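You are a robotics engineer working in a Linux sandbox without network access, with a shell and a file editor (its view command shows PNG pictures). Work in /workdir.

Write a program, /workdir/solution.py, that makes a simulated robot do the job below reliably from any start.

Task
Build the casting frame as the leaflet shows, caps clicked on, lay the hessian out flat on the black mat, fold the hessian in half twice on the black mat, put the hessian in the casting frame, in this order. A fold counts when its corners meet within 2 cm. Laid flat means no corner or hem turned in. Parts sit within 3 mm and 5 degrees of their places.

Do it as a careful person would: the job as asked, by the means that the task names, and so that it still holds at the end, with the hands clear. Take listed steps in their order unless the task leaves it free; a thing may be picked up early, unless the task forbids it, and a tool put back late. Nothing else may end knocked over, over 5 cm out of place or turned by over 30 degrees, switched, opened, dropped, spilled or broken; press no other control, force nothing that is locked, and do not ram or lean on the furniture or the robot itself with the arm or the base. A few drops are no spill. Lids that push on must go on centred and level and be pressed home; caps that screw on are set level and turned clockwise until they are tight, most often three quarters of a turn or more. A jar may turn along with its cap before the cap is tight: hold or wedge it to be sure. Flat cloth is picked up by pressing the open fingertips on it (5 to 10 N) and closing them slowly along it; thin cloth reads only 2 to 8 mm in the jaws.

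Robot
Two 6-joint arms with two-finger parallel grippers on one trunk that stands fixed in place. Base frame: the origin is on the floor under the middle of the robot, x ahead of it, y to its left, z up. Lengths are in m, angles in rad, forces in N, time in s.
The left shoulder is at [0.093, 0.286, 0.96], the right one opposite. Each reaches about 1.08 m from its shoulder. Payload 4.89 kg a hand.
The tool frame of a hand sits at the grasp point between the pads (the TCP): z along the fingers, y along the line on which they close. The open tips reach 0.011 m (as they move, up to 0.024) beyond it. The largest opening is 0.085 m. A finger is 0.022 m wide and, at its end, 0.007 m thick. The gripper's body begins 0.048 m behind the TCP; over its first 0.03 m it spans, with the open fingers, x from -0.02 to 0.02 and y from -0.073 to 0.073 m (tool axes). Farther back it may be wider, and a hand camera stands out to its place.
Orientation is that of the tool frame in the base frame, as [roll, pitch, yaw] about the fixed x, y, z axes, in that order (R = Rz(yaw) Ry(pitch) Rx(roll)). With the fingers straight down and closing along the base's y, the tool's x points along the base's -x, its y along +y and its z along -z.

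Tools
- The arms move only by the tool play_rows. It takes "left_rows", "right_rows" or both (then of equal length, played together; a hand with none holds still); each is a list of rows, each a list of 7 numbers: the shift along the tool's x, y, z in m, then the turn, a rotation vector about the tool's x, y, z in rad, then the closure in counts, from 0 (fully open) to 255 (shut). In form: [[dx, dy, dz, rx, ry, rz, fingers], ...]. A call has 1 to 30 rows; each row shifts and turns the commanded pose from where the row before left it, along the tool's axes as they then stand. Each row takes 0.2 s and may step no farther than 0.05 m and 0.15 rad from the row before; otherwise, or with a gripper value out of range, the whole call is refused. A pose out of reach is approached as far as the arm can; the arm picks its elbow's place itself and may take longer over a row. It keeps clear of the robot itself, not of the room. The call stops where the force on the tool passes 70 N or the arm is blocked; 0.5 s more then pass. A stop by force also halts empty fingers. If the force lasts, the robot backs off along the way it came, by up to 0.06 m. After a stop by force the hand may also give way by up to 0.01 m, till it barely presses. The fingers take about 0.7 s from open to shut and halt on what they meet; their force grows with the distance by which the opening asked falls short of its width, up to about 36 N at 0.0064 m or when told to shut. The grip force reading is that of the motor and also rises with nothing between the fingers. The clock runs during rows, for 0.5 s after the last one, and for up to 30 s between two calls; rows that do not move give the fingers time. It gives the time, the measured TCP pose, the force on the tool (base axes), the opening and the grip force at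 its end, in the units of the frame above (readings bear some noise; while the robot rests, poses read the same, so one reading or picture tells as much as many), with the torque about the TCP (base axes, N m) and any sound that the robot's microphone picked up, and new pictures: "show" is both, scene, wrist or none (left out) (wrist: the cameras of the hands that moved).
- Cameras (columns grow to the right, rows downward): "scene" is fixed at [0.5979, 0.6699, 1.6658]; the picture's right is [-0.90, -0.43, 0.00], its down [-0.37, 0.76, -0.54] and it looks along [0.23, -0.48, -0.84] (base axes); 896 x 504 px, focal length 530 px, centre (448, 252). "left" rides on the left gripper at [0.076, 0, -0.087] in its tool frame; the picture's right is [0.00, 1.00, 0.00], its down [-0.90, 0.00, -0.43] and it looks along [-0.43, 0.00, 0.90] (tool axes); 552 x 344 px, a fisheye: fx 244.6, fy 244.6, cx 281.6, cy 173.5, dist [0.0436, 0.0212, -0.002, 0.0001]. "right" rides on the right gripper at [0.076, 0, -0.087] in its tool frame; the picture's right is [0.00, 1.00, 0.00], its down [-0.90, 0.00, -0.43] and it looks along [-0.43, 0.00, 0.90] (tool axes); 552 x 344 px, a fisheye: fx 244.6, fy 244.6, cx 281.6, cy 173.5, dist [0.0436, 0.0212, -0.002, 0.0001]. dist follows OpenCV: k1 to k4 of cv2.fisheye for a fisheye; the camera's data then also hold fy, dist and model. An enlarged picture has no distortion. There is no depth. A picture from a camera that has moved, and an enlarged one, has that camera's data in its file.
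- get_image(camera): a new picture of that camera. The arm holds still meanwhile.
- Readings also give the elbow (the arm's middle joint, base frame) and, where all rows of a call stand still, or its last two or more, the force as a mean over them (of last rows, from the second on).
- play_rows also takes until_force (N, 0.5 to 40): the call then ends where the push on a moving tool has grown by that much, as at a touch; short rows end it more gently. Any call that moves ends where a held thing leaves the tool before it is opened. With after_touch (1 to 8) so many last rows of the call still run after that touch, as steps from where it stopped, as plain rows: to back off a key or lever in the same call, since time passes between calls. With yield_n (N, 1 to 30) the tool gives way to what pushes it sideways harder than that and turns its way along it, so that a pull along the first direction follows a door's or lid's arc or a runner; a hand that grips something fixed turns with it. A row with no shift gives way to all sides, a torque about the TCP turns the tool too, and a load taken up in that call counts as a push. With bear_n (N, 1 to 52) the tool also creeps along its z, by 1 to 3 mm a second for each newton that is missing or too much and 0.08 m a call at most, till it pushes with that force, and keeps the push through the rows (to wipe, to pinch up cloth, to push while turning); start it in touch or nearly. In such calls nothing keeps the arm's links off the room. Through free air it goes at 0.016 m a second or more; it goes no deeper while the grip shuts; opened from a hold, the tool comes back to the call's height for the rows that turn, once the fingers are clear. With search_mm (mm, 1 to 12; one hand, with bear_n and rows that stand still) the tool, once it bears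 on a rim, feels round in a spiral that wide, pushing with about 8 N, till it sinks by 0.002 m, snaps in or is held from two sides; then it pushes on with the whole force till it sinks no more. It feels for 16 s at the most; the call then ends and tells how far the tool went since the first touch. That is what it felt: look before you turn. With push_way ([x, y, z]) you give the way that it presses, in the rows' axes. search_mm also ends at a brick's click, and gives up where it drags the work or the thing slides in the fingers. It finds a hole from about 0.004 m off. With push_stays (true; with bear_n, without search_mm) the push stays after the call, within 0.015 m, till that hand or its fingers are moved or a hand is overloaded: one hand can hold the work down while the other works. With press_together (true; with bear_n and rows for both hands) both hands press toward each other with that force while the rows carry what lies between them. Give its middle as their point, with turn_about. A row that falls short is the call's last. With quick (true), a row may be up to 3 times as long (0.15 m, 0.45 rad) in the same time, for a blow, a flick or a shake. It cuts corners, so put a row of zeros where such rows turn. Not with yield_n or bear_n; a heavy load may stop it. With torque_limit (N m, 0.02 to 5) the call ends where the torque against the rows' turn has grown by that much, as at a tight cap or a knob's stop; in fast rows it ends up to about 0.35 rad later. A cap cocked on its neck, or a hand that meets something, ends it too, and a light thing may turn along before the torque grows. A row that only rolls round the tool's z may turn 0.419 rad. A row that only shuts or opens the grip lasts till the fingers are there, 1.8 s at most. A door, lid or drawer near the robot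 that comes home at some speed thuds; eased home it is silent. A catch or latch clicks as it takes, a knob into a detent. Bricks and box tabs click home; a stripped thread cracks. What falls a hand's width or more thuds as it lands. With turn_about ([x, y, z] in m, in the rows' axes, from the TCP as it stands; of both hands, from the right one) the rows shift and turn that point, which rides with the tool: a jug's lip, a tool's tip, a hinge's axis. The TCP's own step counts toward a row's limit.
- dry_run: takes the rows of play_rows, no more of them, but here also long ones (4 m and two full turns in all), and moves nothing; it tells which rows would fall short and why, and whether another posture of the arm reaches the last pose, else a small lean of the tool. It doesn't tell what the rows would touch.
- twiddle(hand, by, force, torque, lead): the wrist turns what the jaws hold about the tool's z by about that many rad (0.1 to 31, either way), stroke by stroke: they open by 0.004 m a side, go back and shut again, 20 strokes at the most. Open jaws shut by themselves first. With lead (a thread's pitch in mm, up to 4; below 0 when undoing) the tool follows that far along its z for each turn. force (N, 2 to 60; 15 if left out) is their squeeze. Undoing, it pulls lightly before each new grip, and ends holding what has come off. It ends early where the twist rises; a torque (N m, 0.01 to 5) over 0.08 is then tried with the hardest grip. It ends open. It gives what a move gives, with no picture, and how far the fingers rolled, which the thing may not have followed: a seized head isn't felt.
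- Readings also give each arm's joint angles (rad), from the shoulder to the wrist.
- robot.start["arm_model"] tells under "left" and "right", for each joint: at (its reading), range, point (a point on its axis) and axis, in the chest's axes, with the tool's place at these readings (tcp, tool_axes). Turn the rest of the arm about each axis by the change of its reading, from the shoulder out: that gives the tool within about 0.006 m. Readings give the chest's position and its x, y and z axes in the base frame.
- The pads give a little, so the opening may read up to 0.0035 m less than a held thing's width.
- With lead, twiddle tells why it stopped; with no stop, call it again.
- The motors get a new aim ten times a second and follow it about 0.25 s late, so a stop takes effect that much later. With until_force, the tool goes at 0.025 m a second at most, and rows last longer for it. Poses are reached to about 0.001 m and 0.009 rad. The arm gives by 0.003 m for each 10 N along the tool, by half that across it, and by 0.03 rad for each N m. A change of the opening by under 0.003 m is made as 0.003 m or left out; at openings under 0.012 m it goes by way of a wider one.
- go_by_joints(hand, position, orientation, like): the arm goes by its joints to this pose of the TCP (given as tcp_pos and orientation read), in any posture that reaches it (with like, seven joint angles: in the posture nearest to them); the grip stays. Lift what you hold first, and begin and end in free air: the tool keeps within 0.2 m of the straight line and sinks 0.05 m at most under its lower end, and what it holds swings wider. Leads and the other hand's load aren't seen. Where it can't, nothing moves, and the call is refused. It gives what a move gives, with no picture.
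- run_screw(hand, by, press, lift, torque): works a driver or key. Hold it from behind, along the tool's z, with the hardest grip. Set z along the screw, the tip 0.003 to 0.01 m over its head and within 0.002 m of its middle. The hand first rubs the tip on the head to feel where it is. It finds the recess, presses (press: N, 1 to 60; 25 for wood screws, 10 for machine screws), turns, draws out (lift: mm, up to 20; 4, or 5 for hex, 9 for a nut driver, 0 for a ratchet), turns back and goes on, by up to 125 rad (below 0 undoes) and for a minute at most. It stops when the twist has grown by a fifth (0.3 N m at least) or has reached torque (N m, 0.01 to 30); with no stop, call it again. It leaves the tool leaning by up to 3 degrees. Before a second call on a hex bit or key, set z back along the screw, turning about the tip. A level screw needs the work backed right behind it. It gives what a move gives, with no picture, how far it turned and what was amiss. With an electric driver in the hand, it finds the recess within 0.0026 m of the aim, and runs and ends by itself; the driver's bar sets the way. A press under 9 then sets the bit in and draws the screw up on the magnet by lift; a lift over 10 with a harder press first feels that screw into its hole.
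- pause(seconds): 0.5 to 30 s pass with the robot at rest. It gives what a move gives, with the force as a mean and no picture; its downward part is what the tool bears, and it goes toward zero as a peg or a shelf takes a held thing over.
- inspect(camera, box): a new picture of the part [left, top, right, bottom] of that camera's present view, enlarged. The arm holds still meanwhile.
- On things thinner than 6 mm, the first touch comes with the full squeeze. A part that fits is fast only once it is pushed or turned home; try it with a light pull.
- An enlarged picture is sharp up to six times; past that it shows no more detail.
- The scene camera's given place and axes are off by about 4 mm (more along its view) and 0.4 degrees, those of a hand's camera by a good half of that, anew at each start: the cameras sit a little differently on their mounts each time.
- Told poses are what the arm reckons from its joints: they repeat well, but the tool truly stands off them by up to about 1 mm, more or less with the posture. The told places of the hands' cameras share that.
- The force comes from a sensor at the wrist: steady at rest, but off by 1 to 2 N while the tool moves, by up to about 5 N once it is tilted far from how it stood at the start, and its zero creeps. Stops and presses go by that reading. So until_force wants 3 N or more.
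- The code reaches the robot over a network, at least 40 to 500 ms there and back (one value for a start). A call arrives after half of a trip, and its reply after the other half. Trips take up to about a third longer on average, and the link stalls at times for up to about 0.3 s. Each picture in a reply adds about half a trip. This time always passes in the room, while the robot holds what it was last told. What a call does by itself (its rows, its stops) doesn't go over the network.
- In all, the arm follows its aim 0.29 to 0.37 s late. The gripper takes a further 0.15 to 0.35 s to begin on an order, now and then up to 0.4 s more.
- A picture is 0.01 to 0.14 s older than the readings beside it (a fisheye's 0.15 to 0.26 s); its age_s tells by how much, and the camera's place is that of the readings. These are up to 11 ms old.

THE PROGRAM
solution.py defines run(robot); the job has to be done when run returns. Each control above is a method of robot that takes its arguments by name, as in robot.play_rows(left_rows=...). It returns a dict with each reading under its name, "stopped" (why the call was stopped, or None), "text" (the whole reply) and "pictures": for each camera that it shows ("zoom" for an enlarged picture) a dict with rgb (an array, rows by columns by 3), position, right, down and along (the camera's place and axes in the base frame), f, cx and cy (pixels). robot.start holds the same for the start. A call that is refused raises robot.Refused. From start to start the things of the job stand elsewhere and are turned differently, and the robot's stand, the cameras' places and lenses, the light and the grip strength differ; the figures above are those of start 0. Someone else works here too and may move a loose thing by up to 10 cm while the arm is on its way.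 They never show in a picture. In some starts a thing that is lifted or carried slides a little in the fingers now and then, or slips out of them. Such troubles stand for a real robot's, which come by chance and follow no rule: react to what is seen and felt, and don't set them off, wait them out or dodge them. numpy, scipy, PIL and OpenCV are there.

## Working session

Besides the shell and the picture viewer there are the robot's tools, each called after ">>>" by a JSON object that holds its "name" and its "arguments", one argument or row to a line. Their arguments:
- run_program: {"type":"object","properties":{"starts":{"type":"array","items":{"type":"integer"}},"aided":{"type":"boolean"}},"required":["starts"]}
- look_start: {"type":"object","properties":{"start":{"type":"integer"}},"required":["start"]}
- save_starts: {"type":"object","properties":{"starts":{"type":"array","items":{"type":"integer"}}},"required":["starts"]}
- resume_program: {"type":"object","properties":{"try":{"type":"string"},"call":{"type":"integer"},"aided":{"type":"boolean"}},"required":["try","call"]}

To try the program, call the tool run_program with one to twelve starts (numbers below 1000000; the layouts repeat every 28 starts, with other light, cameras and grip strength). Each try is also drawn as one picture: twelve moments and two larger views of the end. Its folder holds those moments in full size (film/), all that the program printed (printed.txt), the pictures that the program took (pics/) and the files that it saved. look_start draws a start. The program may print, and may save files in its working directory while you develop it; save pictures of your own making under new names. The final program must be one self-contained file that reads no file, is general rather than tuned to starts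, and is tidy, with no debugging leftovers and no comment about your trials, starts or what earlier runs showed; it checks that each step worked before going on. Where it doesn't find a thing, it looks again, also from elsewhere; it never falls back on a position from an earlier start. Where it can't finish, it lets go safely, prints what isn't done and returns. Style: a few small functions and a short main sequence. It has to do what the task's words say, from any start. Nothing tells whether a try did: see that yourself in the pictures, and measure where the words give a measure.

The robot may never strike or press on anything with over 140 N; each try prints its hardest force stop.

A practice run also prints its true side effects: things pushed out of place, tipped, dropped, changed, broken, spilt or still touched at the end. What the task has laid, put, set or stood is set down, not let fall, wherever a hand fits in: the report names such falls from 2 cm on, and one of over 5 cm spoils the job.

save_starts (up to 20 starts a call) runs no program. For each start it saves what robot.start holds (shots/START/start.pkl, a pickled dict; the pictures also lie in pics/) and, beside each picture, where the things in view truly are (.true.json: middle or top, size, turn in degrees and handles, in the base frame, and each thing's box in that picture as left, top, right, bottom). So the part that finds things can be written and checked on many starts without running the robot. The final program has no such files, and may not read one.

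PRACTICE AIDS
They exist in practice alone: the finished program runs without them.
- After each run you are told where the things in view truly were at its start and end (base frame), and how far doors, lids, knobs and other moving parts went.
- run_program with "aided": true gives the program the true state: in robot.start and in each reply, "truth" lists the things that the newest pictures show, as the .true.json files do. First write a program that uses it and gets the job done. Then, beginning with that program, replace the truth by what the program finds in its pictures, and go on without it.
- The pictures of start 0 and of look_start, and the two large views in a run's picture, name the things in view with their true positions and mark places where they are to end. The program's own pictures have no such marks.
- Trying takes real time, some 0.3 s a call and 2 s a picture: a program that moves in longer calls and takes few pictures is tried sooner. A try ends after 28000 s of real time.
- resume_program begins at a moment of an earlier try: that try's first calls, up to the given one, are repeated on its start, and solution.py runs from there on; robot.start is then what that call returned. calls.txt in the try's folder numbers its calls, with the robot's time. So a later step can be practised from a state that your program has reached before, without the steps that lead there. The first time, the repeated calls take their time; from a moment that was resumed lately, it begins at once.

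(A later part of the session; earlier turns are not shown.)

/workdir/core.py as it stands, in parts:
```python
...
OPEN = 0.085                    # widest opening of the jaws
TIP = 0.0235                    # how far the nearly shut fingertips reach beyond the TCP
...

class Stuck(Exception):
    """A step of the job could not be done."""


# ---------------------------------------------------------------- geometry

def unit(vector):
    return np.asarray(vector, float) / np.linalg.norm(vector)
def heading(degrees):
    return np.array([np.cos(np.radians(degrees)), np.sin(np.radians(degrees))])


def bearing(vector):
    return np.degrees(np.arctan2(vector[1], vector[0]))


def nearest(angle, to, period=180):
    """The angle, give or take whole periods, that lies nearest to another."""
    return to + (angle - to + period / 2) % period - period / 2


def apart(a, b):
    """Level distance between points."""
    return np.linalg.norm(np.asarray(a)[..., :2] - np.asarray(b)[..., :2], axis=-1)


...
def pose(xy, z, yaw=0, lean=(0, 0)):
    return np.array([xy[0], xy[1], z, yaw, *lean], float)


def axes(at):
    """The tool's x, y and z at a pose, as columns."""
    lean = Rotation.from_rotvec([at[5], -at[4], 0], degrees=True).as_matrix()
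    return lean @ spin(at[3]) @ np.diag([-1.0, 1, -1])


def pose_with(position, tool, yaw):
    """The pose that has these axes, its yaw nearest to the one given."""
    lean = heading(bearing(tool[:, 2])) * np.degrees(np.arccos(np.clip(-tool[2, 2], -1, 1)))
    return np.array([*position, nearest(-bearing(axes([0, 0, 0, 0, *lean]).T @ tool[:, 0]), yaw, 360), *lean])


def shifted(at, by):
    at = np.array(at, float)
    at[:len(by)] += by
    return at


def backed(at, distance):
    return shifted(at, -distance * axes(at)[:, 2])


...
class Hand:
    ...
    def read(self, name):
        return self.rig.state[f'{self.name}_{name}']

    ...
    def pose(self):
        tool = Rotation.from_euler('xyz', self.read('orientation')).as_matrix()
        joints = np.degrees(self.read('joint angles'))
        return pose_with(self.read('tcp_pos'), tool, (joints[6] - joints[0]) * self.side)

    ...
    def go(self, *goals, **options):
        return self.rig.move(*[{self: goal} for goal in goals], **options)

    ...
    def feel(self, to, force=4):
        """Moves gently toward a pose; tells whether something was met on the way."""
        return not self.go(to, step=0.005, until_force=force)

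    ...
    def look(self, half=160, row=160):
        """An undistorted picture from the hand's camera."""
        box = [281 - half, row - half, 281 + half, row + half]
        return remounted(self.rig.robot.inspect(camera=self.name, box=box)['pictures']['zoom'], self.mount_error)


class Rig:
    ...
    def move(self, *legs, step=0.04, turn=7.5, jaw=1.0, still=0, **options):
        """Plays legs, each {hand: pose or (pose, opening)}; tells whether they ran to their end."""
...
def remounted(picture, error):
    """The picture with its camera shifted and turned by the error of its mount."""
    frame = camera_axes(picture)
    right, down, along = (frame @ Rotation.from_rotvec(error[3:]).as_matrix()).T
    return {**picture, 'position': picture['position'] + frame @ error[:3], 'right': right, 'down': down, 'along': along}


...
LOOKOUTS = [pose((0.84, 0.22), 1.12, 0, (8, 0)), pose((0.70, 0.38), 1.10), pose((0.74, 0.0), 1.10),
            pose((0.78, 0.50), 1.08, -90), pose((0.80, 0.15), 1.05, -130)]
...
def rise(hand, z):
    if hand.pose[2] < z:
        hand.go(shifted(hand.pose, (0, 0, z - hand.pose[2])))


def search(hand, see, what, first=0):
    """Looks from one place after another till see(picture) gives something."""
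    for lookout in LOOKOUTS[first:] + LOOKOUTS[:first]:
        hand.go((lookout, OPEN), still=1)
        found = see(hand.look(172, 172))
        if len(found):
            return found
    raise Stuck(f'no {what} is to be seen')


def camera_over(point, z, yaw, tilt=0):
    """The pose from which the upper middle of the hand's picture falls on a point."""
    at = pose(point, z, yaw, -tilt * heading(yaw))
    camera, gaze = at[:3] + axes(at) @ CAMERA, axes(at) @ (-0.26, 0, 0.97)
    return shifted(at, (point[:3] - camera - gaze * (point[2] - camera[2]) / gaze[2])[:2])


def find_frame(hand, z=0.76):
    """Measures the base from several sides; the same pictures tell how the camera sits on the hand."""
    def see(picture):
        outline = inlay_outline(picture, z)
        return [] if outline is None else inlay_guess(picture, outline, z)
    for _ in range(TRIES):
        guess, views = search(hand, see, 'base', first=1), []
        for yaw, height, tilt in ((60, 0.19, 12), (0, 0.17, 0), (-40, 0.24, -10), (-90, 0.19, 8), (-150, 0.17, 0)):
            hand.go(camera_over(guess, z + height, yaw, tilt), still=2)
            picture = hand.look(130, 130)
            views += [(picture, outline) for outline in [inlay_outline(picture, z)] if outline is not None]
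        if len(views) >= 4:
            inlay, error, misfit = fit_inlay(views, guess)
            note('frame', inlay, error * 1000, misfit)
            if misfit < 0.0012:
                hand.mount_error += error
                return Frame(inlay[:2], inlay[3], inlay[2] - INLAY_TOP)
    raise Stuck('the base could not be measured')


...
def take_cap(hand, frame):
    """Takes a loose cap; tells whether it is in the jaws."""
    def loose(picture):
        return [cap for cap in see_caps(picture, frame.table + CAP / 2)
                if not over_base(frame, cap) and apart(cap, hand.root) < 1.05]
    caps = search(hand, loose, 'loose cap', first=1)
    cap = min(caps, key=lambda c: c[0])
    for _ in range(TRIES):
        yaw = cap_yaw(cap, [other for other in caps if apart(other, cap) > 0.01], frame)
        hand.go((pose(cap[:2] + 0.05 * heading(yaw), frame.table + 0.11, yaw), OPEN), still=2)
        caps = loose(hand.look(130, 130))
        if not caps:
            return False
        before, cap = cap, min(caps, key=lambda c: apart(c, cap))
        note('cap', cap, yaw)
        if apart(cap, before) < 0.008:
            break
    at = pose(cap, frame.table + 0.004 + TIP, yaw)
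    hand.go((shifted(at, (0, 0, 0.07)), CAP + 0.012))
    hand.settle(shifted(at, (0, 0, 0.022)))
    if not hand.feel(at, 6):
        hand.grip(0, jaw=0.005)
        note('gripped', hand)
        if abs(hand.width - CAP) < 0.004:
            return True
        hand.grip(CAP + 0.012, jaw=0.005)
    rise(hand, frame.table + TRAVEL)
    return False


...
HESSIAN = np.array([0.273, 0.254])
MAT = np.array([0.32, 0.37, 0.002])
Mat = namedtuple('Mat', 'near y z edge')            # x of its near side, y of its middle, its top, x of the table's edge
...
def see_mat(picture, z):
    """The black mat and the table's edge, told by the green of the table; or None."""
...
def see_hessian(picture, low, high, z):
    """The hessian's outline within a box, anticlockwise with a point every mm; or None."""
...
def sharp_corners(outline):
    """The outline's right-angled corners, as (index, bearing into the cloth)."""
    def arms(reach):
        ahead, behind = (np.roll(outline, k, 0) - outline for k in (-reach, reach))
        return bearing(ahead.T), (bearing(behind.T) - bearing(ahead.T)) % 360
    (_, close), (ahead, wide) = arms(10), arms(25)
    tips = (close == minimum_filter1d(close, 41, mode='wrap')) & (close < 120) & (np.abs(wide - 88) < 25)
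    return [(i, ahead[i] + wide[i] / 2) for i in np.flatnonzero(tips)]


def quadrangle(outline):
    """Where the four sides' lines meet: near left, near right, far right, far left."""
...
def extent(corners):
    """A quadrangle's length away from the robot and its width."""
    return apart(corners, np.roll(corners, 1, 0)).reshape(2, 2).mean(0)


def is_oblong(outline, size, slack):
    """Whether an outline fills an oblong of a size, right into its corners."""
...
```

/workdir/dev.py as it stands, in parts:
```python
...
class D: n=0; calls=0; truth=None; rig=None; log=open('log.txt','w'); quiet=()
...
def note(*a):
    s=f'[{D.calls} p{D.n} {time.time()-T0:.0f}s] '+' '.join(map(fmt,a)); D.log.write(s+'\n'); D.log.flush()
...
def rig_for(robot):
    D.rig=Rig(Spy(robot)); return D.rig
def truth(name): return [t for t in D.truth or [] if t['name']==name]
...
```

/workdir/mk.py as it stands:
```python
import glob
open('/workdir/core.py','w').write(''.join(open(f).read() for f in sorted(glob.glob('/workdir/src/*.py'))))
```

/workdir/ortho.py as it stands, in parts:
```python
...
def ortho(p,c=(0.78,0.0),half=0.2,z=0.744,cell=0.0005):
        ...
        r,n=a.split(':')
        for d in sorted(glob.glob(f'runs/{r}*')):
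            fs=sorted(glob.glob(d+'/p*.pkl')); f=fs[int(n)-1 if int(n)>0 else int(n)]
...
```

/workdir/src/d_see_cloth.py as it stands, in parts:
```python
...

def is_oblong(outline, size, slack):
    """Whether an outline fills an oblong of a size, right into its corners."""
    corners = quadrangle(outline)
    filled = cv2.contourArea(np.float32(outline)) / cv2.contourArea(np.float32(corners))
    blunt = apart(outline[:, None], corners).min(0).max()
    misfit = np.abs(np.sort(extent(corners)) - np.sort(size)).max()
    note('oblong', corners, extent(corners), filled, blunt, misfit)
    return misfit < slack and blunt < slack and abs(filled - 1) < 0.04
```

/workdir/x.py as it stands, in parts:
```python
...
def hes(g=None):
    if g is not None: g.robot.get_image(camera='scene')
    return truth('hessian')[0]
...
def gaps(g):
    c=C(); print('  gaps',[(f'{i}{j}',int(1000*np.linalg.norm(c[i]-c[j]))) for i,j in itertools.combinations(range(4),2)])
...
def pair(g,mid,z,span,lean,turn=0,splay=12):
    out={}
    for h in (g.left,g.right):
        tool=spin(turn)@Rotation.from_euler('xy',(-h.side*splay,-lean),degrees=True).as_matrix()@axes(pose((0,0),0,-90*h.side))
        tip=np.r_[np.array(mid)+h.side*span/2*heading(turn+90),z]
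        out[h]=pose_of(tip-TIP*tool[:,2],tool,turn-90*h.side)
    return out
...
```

```bash
cd /workdir && cat > src/e_cloth.py <<'E'


# ---------------------------------------------------------------- handling the hessian

def park(hand):
    if apart(hand.pose, (0.55, 0.35 * hand.side)) > 0.01:
        rise(hand, 0.9)
        hand.go((pose((0.55, 0.35 * hand.side), 1.0, -30 * hand.side), OPEN))


def find_mat(rig, table):
    def see(picture):
        return see_mat(picture, table + MAT[2]) or []
    park(rig.right)
    return search(rig.left, see, 'black mat', MAT_LOOKOUTS)


def survey(rig, mat, middle=None, height=0.3):
    """The hessian's outline, seen from right above it."""
    def see(picture):
        outline = see_hessian(picture, (mat.edge - 0.08, mat.y - 0.23), (mat.near + 0.38, mat.y + 0.195), mat.z + 0.001)
        return [] if outline is None else outline
    middle = np.array((mat.near + MAT[0] / 2, mat.y)) if middle is None else middle
    rise(rig.left, mat.z + 0.13)
    park(rig.right)
    for _ in range(3):
        rig.left.go((camera_over(np.r_[middle, mat.z], mat.z + height, 0), OPEN), still=2)
        outline = see(rig.left.look(150, 150))
        if not len(outline):
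            outline = search(rig.left, see, 'hessian', MAT_LOOKOUTS)
        before, middle = middle, (outline.min(0) + outline.max(0)) / 2
        if apart(before, middle) < 0.04:
            break
    note('survey', middle, [(t['own_corners'], t['lies_open'], t['top_z']) for t in truth('hessian')])
    return outline


def holds_cloth(*hands):
    return all(hand.width > 0.0008 for hand in hands)


def carry(rig, *legs, step=0.015, still=1):
    """Moves hands that hold the hessian; raises Slipped if one loses it."""
    rig.move(*legs, step=step, still=still)
    if not holds_cloth(*legs[0]):
        raise Slipped


def pinch(rig, spots, opening, force=8, drift=(0, 0)):
    """Presses open fingertips on the cloth at {hand: pose} and closes them along it; tells whether they hold it."""
    rig.move({hand: (shifted(at, (0, 0, 0.065)), opening) for hand, at in spots.items()},
             {hand: shifted(at, (0, 0, 0.012)) for hand, at in spots.items()}, still=1)
    for hand, at in spots.items():
        hand.feel(shifted(at, (0, 0, -0.016)))
    if not rig.move({hand: (shifted(hand.pose, drift), 0) for hand in spots}, jaw=0.003, still=2, bear_n=force):
        rig.move({hand: (None, 0) for hand in spots}, still=2)
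    rig.move({hand: shifted(hand.pose, (0, 0, 0.004)) for hand in spots}, still=1)
    note('pinch', *spots)
    return holds_cloth(*spots)


def pinch_edge(hand, mat, point, inward, yaw, inner, outer, tilt, force=8):
    """Pinches at an edge: one finger stands inner inside it, the other sweeps in from outer outside it."""
    way = heading(inward)
    at = backed(pose(point + way * (inner - outer) / 2, mat.z + 0.001, yaw, tilt * way), TIP)
    return pinch(hand.rig, {hand: at}, inner + outer, force, way * (inner + outer) / 2)


def let_go(rig, mat):
    """Lowers onto the mat whatever cloth the hands still hold, and opens them."""
    hands = [hand for hand in (rig.left, rig.right) if hand.opening < 0.003 and holds_cloth(hand)]
    for hand in (rig.left, rig.right):
        if hand not in hands:
            park(hand)
    if hands:
        def over_mat(x, z):
            return {hand: pose((mat.near + x, mat.y + 0.08 * hand.side * (len(hands) - 1)), mat.z + z, hand.pose[3])
                    for hand in hands}
        rig.move(over_mat(0.2, 0.3), over_mat(0.2, 0.2), over_mat(0.1, 0.06), over_mat(0.07, 0.035), step=0.02)
        rig.move({hand: (None, 0.04) for hand in hands}, still=2)


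def corner_pairs(outline, mat):
    """Pairs of corners for the left and the right hand that may be the ends of one hem, the likeliest first."""
    def doubt(pair):
        return abs((pair[1][0] - pair[0][0]) % len(outline) / 1000 - HESSIAN.mean())
    corners = [(i, inward) for i, inward in sharp_corners(outline) if outline[i, 0] > mat.edge + 0.02]
    pairs = [[(outline[i], inward) for i, inward in pair] for pair in sorted(itertools.permutations(corners, 2), key=doubt)]
    return [(left, right) for left, right in pairs if apart(left[0], right[0]) > 0.14 and left[0][1] > right[0][1] - 0.03]


def take_corner(hand, mat, corner, grip):
    """Pinches a corner; gives the yaw that later points it into the laid hessian, or None."""
    tip, inward = corner
    turn = nearest(-45 * hand.side - inward, 0, 360)
    yaw = nearest(inward - 90, -60 * hand.side - turn / 2)
    hand.go(pose(tip, mat.z + 0.16, yaw))
    if pinch_edge(hand, mat, tip, inward, yaw, *grip):
        return yaw + turn
    hand.grip(0.03)
    return None


def spread(rig, mat, yaws):
    """Lifts the hessian by two corners, draws their hem taut and lays it down toward the robot."""
    def held(x, z, span):
        return {hand: pose((mat.near + x, mat.y + hand.side * span / 2), mat.z + z, yaw) for hand, yaw in yaws.items()}
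    high = held(0.155, 0.33, 0.18)
    carry(rig, {hand: np.r_[((2 * hand.pose + at) / 3)[:2], mat.z + 0.18, ((hand.pose + at) / 2)[3:]] for hand, at in high.items()},
          high, step=0.025)
    rig.move(held(0.155, 0.33, 0.27), step=0.003, until_force=3)
    span = apart(rig.left.pose, rig.right.pose) - 0.005
    note('taut', span, *yaws)
    carry(rig, held(0.305, 0.308, span), step=0.02, still=4)
    carry(rig, *[held(x, z, span) for x, z in ((0.305, 0.278), (0.245, 0.243), (0.165, 0.158), (0.095, 0.088),
                                               (0.055, 0.053), (0.043, 0.033))], step=0.014)
    for hand in yaws:
        hand.feel(shifted(hand.pose, (0, 0, -0.02)))
    down = {hand: hand.pose for hand in yaws}
    rig.move({hand: (shifted(at, -0.022 * heading(-45 * hand.side)), 0.044) for hand, at in down.items()},
             jaw=0.003, bear_n=5, still=1)
    rig.move({hand: shifted(hand.pose, (0, 0, 0.02)) for hand in yaws},
             {hand: (shifted(at, (0, 0, 0.02)), 0.03) for hand, at in down.items()},
             {hand: shifted(at, (0, 0, 0.006)) for hand, at in down.items()}, still=1)
    rig.move(dict.fromkeys(yaws), still=4, bear_n=4)
    rig.move({hand: shifted(hand.pose, (-0.015, 0.002 * hand.side)) for hand in yaws}, step=0.004, bear_n=4)
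    rig.move({hand: shifted(hand.pose, (0, 0, 0.05)) for hand in yaws})


def lay_out(rig, mat):
    """Lays the hessian out flat on the mat; gives its corners."""
    for attempt in range(12):
        outline = survey(rig, mat)
        if is_oblong(outline, HESSIAN, 0.01):
            return quadrangle(outline)
        pairs = corner_pairs(outline, mat)
        note('pairs', pairs)
        if not pairs:
            raise Stuck('no corners')
        park(rig.left)
        yaws = {}
        for hand, corner, first in ((rig.right, pairs[0][1], 0), (rig.left, pairs[0][0], 1)):
            for tried in range(3):
                yaws[hand] = take_corner(hand, mat, corner, CORNER_GRIPS[(first + tried) % 2])
                if yaws[hand] is not None:
                    break
            else:
                raise Stuck('missed')
        spread(rig, mat, yaws)
    raise Stuck('the hessian would not lie flat')


def fold_lengthwise(rig, mat, corners):
    """Lifts the hessian by its middle line and lays it down doubled, its near end a little over the table's edge."""
    near, far = corners[:2].mean(0), corners[2:].mean(0)
    yaw, hands = bearing(far - near), (rig.left, rig.right)
    spots = {hand: pose(end + 0.028 * hand.side * heading(yaw), mat.z + TIP, yaw) for hand, end in zip(hands, (near, far))}
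    rig.left.go(shifted(spots[rig.left], (-0.03, 0.06, 0.12)))
    rig.right.go(shifted(spots[rig.right], (-0.03, -0.12, 0.12)))
    if not pinch(rig, spots, 0.05):
        raise Slipped
    start, across = {hand: hand.pose for hand in hands}, heading(yaw + 90)
    def held(by, z, lean=0):
        return {hand: pose(at[:2] + by * across, mat.z + z, yaw, lean * across) for hand, at in start.items()}
    carry(rig, held(0, 0.148), held(0.08, 0.153), still=2)
    carry(rig, held(0.07, 0.133), held(0.02, 0.093, 10), held(-0.03, 0.055, 25), held(-0.05, 0.033, 35), held(-0.06, 0.031, 35))
    span, y = apart(rig.left.pose, rig.right.pose), rig.left.pose[1]
    end = {hand: pose((mat.edge + 0.003 + x, y), mat.z + 0.031, 0, (0, 35)) for hand, x in zip(hands, (0, span))}
    carry(rig, end, step=0.012)
    rig.move({hand: (None, 0.025) for hand in hands}, still=2)
    rig.move({hand: shifted(at, (0, -0.03, 0.027)) for hand, at in end.items()},
             {hand: pose(at[:2] - (0, 0.03), mat.z + 0.12) for hand, at in end.items()})
    size = extent(corners) * (1, 0.5)
    outline = survey(rig, mat, np.array((mat.edge + 0.11, y + 0.08)), 0.26)
    if not is_oblong(outline, size, 0.012):
        raise Slipped
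    return quadrangle(outline)


def side_by_side(rig, middle, z, span, lean):
    """Poses with both hands' fingertips on a line across, leaning away from the robot, the wrists splayed."""
    poses = {}
    for hand in (rig.left, rig.right):
        yaw = -90 * hand.side
        tool = Rotation.from_euler('xy', (-12 * hand.side, -lean), degrees=True).as_matrix() @ axes(pose((0, 0), 0, yaw))
        poses[hand] = pose_with((middle[0], middle[1] + hand.side * span / 2, z) - TIP * tool[:, 2], tool, yaw)
    return poses


def fold_across(rig, mat, corners):
    """Takes the strip's overhanging end by its faces and lays it over onto the far end."""
    near, far, hands = corners[:2].mean(0), corners[2:].mean(0), (rig.left, rig.right)
    span = extent(corners)[1] - 0.036
    grip = side_by_side(rig, (mat.edge - 0.007, near[1]), mat.z + 0.001, span, 68)
    rig.move({hand: (at, 0.06) for hand, at in side_by_side(rig, (mat.edge - 0.07, near[1]), mat.z + 0.13, span + 0.1, 40).items()},
             {hand: backed(at, 0.05) for hand, at in grip.items()}, still=1)
    rig.move(grip, step=0.015, still=1)
    rig.move({hand: (None, 0) for hand in hands}, jaw=0.008, still=2)
    note('faces', *hands)
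    start, end = np.array((mat.edge - 0.007, near[1])), far - (0.026, 0)
    carry(rig, *[side_by_side(rig, start + part * (end - start), mat.z + z, span, lean) for part, z, lean in
                 ((0.07, 0.031, 62), (0.25, 0.066, 45), (0.5, 0.086, 20), (0.75, 0.071, -5), (0.92, 0.046, -15), (1, 0.025, -18))],
          step=0.012)
    rig.move({hand: (shifted(hand.pose, (0.008, 0)), 0.016) for hand in hands}, still=2)
    rig.move({hand: shifted(hand.pose, (0.03, 0, -0.008)) for hand in hands}, step=0.006, still=1)
    rig.move(side_by_side(rig, far, mat.z + 0.1, span + 0.06, 0))
    outline = survey(rig, mat, far - (0.065, 0), 0.19)
    if not is_oblong(outline, extent(corners) * (0.5, 1), 0.012):
        raise Slipped
    return quadrangle(outline)


def put_in_frame(rig, mat, corners, frame):
    """Draws the folded hessian to the table's edge, takes it by its fold and lays it in the frame."""
    hand, fold = rig.left, corners[:2].mean(0)
    def tips(x, y, z, lean):
        return {hand: backed(pose((x, y), mat.z + z, -90, (lean, 0)), TIP)}
    hand.go(pose(fold, mat.z + 0.14, -90))
    if not pinch_edge(hand, mat, fold, 0, -90, 0.014, 0.022, 6, 6):
        raise Slipped
    carry(rig, {hand: pose((mat.edge - 0.001, fold[1]), hand.pose[2] - 0.002, -90)}, step=0.012)
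    hand.go((shifted(hand.pose, (-0.02, 0)), 0.04), still=2)
    hand.go(shifted(hand.pose, (0, 0, 0.09)))
    corners = quadrangle(survey(rig, mat, np.array((mat.edge + 0.045, fold[1])), 0.19))
    note('at edge', corners)
    y = corners[:2, 1].mean()
    grip = tips(mat.edge - 0.006, y, 0.001, 72)
    hand.go((pose((mat.edge - 0.09, y), mat.z + 0.13, -90, (40, 0)), 0.06), backed(grip[hand], 0.06), still=1)
    rig.move(grip, step=0.015, still=1)
    hand.grip(0, jaw=0.008)
    note('faces', hand)
    carry(rig, *[tips(mat.edge + x, y, z, lean) for x, z, lean in ((0.01, 0.038, 60), (0.05, 0.108, 30), (0.09, 0.158, 0), (0.11, 0.208, 0))])
    x, y = frame.centre
    carry(rig, tips(x + 0.07, y, 0.208, 0), step=0.02, still=3)
    carry(rig, *[tips(x + dx, y, z, lean) for dx, z, lean in
                 ((0.07, 0.143, 0), (0.045, 0.113, 5), (0, 0.073, 20), (-0.035, 0.043, 35), (-0.045, 0.030, 35))], step=0.012)
    hand.grip(0.02)
    clear = shifted(hand.pose, (-0.02, 0, 0.01))
    hand.go(clear, backed(clear, 0.07), step=0.01)
    hand.go((camera_over(np.r_[frame.centre, mat.z], mat.z + 0.2, 0), OPEN), still=2)
    hand.look(130, 130)
    note('end', [(t['own_corners'], t['lies_open'], t['top_z']) for t in truth('hessian')])
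E
python3 - <<'E'
import re
p='/workdir/src/a_base.py'; s=open(p).read()
s=s.replace('''class Stuck(Exception):
    """A step of the job could not be done."""
''','''class Stuck(Exception):
    """A step of the job could not be done."""


class Slipped(Exception):
    """A move with the hessian went wrong; it has to be laid out anew."""
''')
open(p,'w').write(s)
p='/workdir/src/c_frame.py'; s=open(p).read()
s=s.replace('''def search(hand, see, what, first=0):
    """Looks from one place after another till see(picture) gives something."""
    for lookout in LOOKOUTS[first:] + LOOKOUTS[:first]:''','''def search(hand, see, what, lookouts=LOOKOUTS):
    """Looks from one place after another till see(picture) gives something."""
    for lookout in lookouts:''')
s=s.replace("'base', first=1)","'base', LOOKOUTS[1:])").replace("'loose cap', first=1)","'loose cap', LOOKOUTS[1:] + LOOKOUTS[:1])")
open(p,'w').write(s)
p='/workdir/src/e_cloth.py'; s=open(p).read()
s=s.replace('''def park(hand):''','''MAT_LOOKOUTS = [pose((0.70, 0.0), 1.02), pose((0.66, 0.1), 1.1), pose((0.66, -0.1), 1.1), pose((0.84, 0.0), 1.1)]
CORNER_GRIPS = [(0.040, 0.004, 2), (0.044, -0.006, 0)]


def park(hand):''',1)
open(p,'w').write(s)
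p='/workdir/src/d_see_cloth.py'; s=open(p).read()
s=s.replace("(close < 120) & (np.abs(wide - 88) < 25)","(close < 130) & (np.abs(wide - 88) < 28)")
open(p,'w').write(s)
E
python3 mk.py
cat > /tmp/t.py <<'E'
import sys,pickle,glob,cv2,numpy as np
sys.path.insert(0,'/workdir')
import core
from core import *
np.set_printoptions(precision=4,suppress=True,linewidth=200)
core.note=print
mat=Mat(0.625,-0.015,0.742,0.591)
for f,size in (('038_start10/p011',HESSIAN),('046_start10/p001',HESSIAN),('050_start10/p001',HESSIAN*(1,.5)),('050_start10/p007',HESSIAN/2),('051_start10/p008',HESSIAN/2)):
    p=pickle.load(open('runs/'+f+'.pkl','rb'))
    o=see_hessian(p,(mat.edge - 0.08, mat.y - 0.23), (mat.near + 0.38, mat.y + 0.195),0.743)
    print(f,[t['own_corners'] for t in p['truth'] if t['name']=='hessian'])
    if o is not None: print(is_oblong(o,size,0.01))
for d in sorted(glob.glob('runs/052*')):
    for n in (7,9):
        p=pickle.load(open(d+'/p%03d.pkl'%n,'rb')); p=remounted(p,p['err'])
        o=see_hessian(p,(mat.edge - 0.08, mat.y - 0.23), (mat.near + 0.38, mat.y + 0.195),0.743)
        print(d[-2:],[(np.round(a[0],3),int(a[1]),np.round(b[0],3),int(b[1])) for a,b in corner_pairs(o,mat)[:2]],see_mat(p,0.742) if n==9 else '')
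E
python3 /tmp/t.py
```

```text
038_start10/p011 [[[0.895, 0.12, 0.743], [0.912, -0.131, 0.743], [0.641, -0.14, 0.744], [0.646, 0.112, 0.743]]]
oblong [[ 0.7018  0.1138]
 [ 0.57   -0.1945]
 [ 0.9183 -0.0956]
 [ 0.9083  0.1154]] [0.2842 0.2733] 1.0568496360058872 0.0889604039352986 0.019276931638746164
False
046_start10/p001 [[[0.901, 0.127, 0.743], [0.907, -0.128, 0.743], [0.634, -0.138, 0.744], [0.631, 0.113, 0.743]]]
oblong [[ 0.6997 -0.0164]
 [ 0.6462 -0.1588]
 [ 0.8479 -0.136 ]
 [ 1.0336  0.4895]] [0.4046 0.4023] 0.7826758565228772 0.3924212139594114 0.14827773469387118
False
050_start10/p001 [[[0.845, 0.048, 0.745], [0.842, 0.045, 0.743], [0.573, 0.044, 0.727], [0.571, 0.048, 0.735]]]
oblong [[ 0.5693  0.0515]
 [ 0.5641 -0.0794]
 [ 0.8445 -0.0824]
 [ 0.8457  0.0469]] [0.2784 0.1302] 0.9887458072970171 0.019812102393945083 0.005403132892591644
False
050_start10/p007 [[[0.845, 0.048, 0.745], [0.842, 0.045, 0.743], [0.845, 0.043, 0.756], [0.851, 0.046, 0.753]]]
oblong [[ 0.7133  0.0497]
 [ 0.7133 -0.0809]
 [ 0.8522 -0.0844]
 [ 0.8557  0.0477]] [0.1407 0.1313] 1.005954436430308 0.002086205944807586 0.004315123929233167
True
051_start10/p008 [[[0.7, 0.046, 0.745], [0.698, 0.044, 0.743], [0.698, 0.042, 0.756], [0.703, 0.044, 0.753]]]
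oblong [[ 0.9266  0.0586]
 [ 0.9217 -0.0513]
 [ 1.0052 -0.0681]
 [ 1.0052  0.0966]] [0.0862 0.1373] 1.0198768549028714 0.017617477486970408 0.04075472745701922
False
30 [(array([ 0.678, -0.031]), -11, array([ 0.865, -0.114]), 183), (array([0.782, 0.111]), -60, array([ 0.678, -0.031]), -11)] 
30 [(array([ 0.678, -0.031]), -11, array([ 0.866, -0.114]), 183), (array([0.792, 0.11 ]), -57, array([ 0.678, -0.031]), -11)] Mat(near=np.float64(0.6242267312228372), y=np.float64(-0.014918074967556483), z=0.742, edge=np.float64(0.5902267312228372))
31 [(array([ 0.68 , -0.032]), -11, array([ 0.867, -0.116]), 183), (array([0.83 , 0.089]), 211, array([ 0.68 , -0.032]), -11)] 
31 [(array([ 0.68 , -0.031]), -12, array([ 0.867, -0.115]), 184), (array([0.794, 0.108]), -55, array([ 0.68 , -0.031]), -12)] Mat(near=np.float64(0.6246999384921732), y=np.float64(-0.01575918475480889), z=0.742, edge=np.float64(0.5916999384921732))
32 [(array([ 0.68, -0.03]), -10, array([ 0.866, -0.113]), 184), (array([0.781, 0.113]), -79, array([ 0.68, -0.03]), -10)] 
32 [(array([ 0.68, -0.03]), -10, array([ 0.867, -0.114]), 184), (array([0.766, 0.055]), 12, array([ 0.867, -0.114]), 184)] Mat(near=np.float64(0.6249560267208747), y=np.float64(-0.014328241880125492), z=0.742, edge=np.float64(0.5919560267208747))
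33 [(array([ 0.681, -0.03 ]), -11, array([ 0.867, -0.114]), 183), (array([0.786, 0.113]), -61, array([ 0.681, -0.03 ]), -11)] 
33 [(array([ 0.68 , -0.032]), -9, array([ 0.867, -0.115]), 182), (array([0.842, 0.091]), 214, array([ 0.68 , -0.032]), -9)] Mat(near=np.float64(0.625927215128429), y=np.float64(-0.013926276225895512), z=0.742, edge=np.float64(0.5919272151284289))
34 [(array([ 0.678, -0.031]), -10, array([ 0.866, -0.114]), 182), (array([0.829, 0.091]), 212, array([ 0.678, -0.031]), -10)] 
34 [(array([ 0.679, -0.029]), -12, array([ 0.866, -0.113]), 183), (array([0.84 , 0.093]), 214, array([ 0.679, -0.029]), -12)] Mat(near=np.float64(0.6243660228011367), y=np.float64(-0.013355787696806148), z=0.742, edge=np.float64(0.5903660228011367))
35 [(array([ 0.678, -0.03 ]), -10, array([ 0.866, -0.114]), 179), (array([0.764, 0.095]), -1, array([ 0.678, -0.03 ]), -10)] 
35 [(array([ 0.679, -0.03 ]), -11, array([ 0.865, -0.114]), 183), (array([0.793, 0.109]), -53, array([ 0.679, -0.03 ]), -11)] Mat(near=np.float64(0.624336727408483), y=np.float64(-0.013038380043513237), z=0.742, edge=np.float64(0.590336727408483))
36 [(array([ 0.678, -0.029]), -10, array([ 0.866, -0.113]), 181), (array([0.829, 0.092]), 211, array([ 0.678, -0.029]), -10)] 
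36 [(array([ 0.678, -0.028]), -12, array([ 0.866, -0.113]), 183), (array([0.839, 0.094]), 214, array([ 0.678, -0.028]), -12)] Mat(near=np.float64(0.6228827357066549), y=np.float64(-0.01321320603743567), z=0.742, edge=np.float64(0.5908827357066548))
37 [(array([ 0.679, -0.032]), -11, array([ 0.866, -0.116]), 184), (array([0.83 , 0.088]), 211, array([ 0.679, -0.032]), -11)] 
37 [(array([ 0.679, -0.033]), -9, array([ 0.866, -0.115]), 185), (array([0.793, 0.109]), -56, array([ 0.679, -0.033]), -9)] Mat(near=np.float64(0.6250960666002182), y=np.float64(-0.01624176962821161), z=0.742, edge=np.float64(0.5920960666002182))
38 [(array([ 0.682, -0.03 ]), -11, array([ 0.869, -0.113]), 184), (array([0.83 , 0.092]), 215, array([ 0.682, -0.03 ]), -11)] 
38 [(array([ 0.682, -0.03 ]), -12, array([ 0.868, -0.112]), 188), (array([0.796, 0.109]), -55, array([ 0.682, -0.03 ]), -12)] Mat(near=np.float64(0.6267439802201732), y=np.float64(-0.014099073018233682), z=0.742, edge=np.float64(0.5937439802201732))
39 [(array([ 0.68, -0.03]), -12, array([ 0.867, -0.114]), 183), (array([0.829, 0.092]), 214, array([ 0.68, -0.03]), -12)] 
39 [(array([ 0.679, -0.032]), -9, array([ 0.867, -0.114]), 184), (array([0.792, 0.111]), -53, array([ 0.679, -0.032]), -9)] Mat(near=np.float64(0.6248333047798511), y=np.float64(-0.014562918559019922), z=0.742, edge=np.float64(0.5918333047798511))
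40 [(array([ 0.681, -0.029]), -11, array([ 0.868, -0.112]), 184), (array([0.786, 0.113]), -61, array([ 0.681, -0.029]), -11)] 
40 [(array([ 0.681, -0.029]), -12, array([ 0.868, -0.115]), 180), (array([0.796, 0.109]), -58, array([ 0.681, -0.029]), -12)] Mat(near=np.float64(0.6272194186421315), y=np.float64(-0.013854031434837322), z=0.742, edge=np.float64(0.5932194186421315))
41 [(array([ 0.681, -0.031]), -11, array([ 0.867, -0.113]), 184), (array([0.784, 0.11 ]), -59, array([ 0.681, -0.031]), -11)] 
41 [(array([ 0.681, -0.031]), -10, array([ 0.868, -0.113]), 185), (array([0.767, 0.054]), 12, array([ 0.868, -0.113]), 185)] Mat(near=np.float64(0.6258081957816263), y=np.float64(-0.014878101990351333), z=0.742, edge=np.float64(0.5928081957816262))
```

```bash
cd /workdir && cat > outl.py <<'E'
import sys,pickle,glob,cv2,numpy as np
sys.path.insert(0,'/workdir')
import core
from core import *
from ortho import ortho
core.note=print
np.set_printoptions(precision=4,suppress=True,linewidth=200)
c=eval(sys.argv[1]); half=float(sys.argv[2]); ims=[]; cell=half/250
mat=Mat(0.625,-0.015,0.742,0.591)
for a in sys.argv[3:]:
    r,n=a.split(':')
    for d in sorted(glob.glob(f'runs/{r}*')):
        fs=sorted(glob.glob(d+'/p*.pkl')); f=fs[int(n)-1 if int(n)>0 else int(n)]
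        p=pickle.load(open(f,'rb'))
        if p.get('err') is not None: p=remounted(p,p['err'])
        im=ortho(p,c,half,cell=cell)
        o=see_hessian(p,(mat.edge - 0.08, mat.y - 0.23), (mat.near + 0.38, mat.y + 0.195),0.743)
        px=lambda q:(int(round((c[1]+half-q[1])/cell)),int(round((c[0]+half-q[0])/cell)))
        if o is not None:
            for q in o[::3]: cv2.circle(im,px(q),0,(255,255,0),-1)
            for i,a in sharp_corners(o): cv2.line(im,px(o[i]),px(o[i]+0.02*heading(a)),(255,0,255),1)
        cv2.putText(im,d[5:]+f[-9:-4],(150,495),0,0.5,(0,255,0)); ims.append(im)
while len(ims)>3 and len(ims)%3: ims.append(ims[0]*0)
cv2.imwrite('v/a.jpg',np.vstack([np.hstack(ims[i:i+3]) for i in range(0,len(ims),3)]))
E
python3 outl.py '(0.75,0)' 0.22 038:11 039:2 050:1
```

```text
(no output)
```

View /workdir/v/a.jpg

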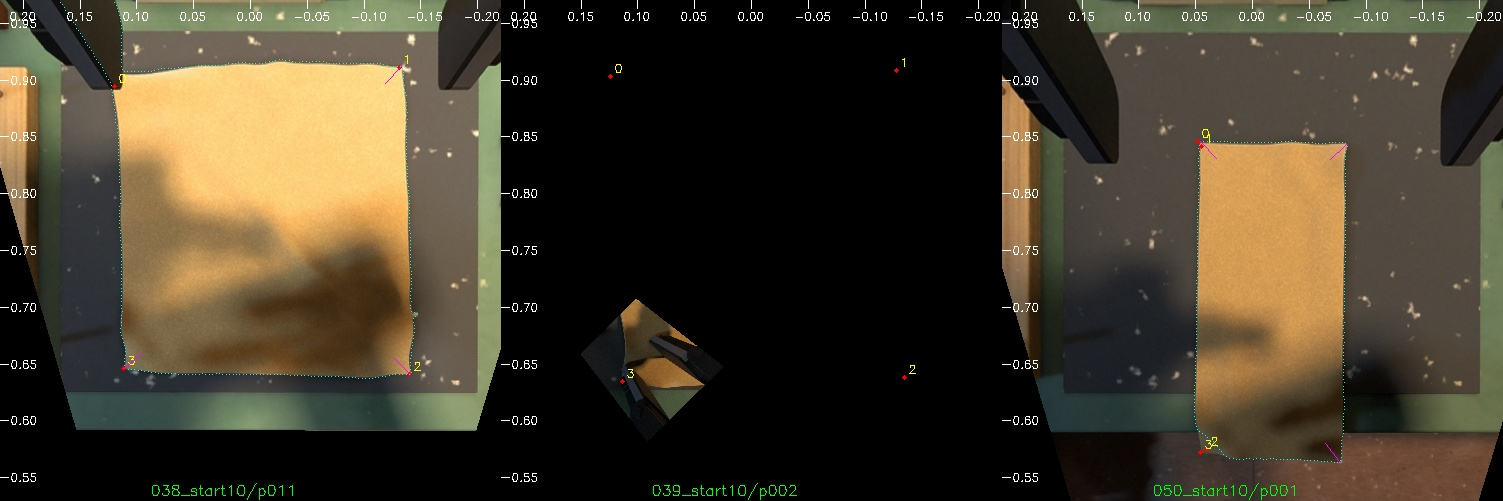

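```bash
cd /workdir && python3 - <<'E'
p='/workdir/src/d_see_cloth.py'; s=open(p).read()
s=s.replace("def is_oblong(outline, size, slack):","def is_oblong(outline, size, slack, rounding):").replace("blunt < slack and","blunt < rounding and")
open(p,'w').write(s)
p='/workdir/src/e_cloth.py'; s=open(p).read()
s=s.replace("HESSIAN, 0.01)","HESSIAN, 0.01, 0.01)").replace("size, 0.012)","size, 0.012, 0.03)").replace("(0.5, 1), 0.012)","(0.5, 1), 0.012, 0.015)")
open(p,'w').write(s)
E
python3 mk.py
cat > solution.py <<'E'
import sys; sys.path.insert(0,'/workdir')
from x import *
def run(robot):
    g=rig_for(robot); L,R=g.left,g.right
    park(R)
    F=find_frame(L); mat=find_mat(g,F.table); note(mat); pickle.dump((tuple(F),tuple(mat),L.mount_error),open('state.pk','wb'))
    c=lay_out(g,mat); print('flat',D.calls,hes()['lies_open'],np.round(c,3).tolist())
    c=fold_lengthwise(g,mat,c); print('fold1',D.calls); gaps(g)
    c=fold_across(g,mat,c); print('fold2',D.calls); gaps(g)
    put_in_frame(g,mat,c,F); gaps(g)
E
```

```text
(no output)
```

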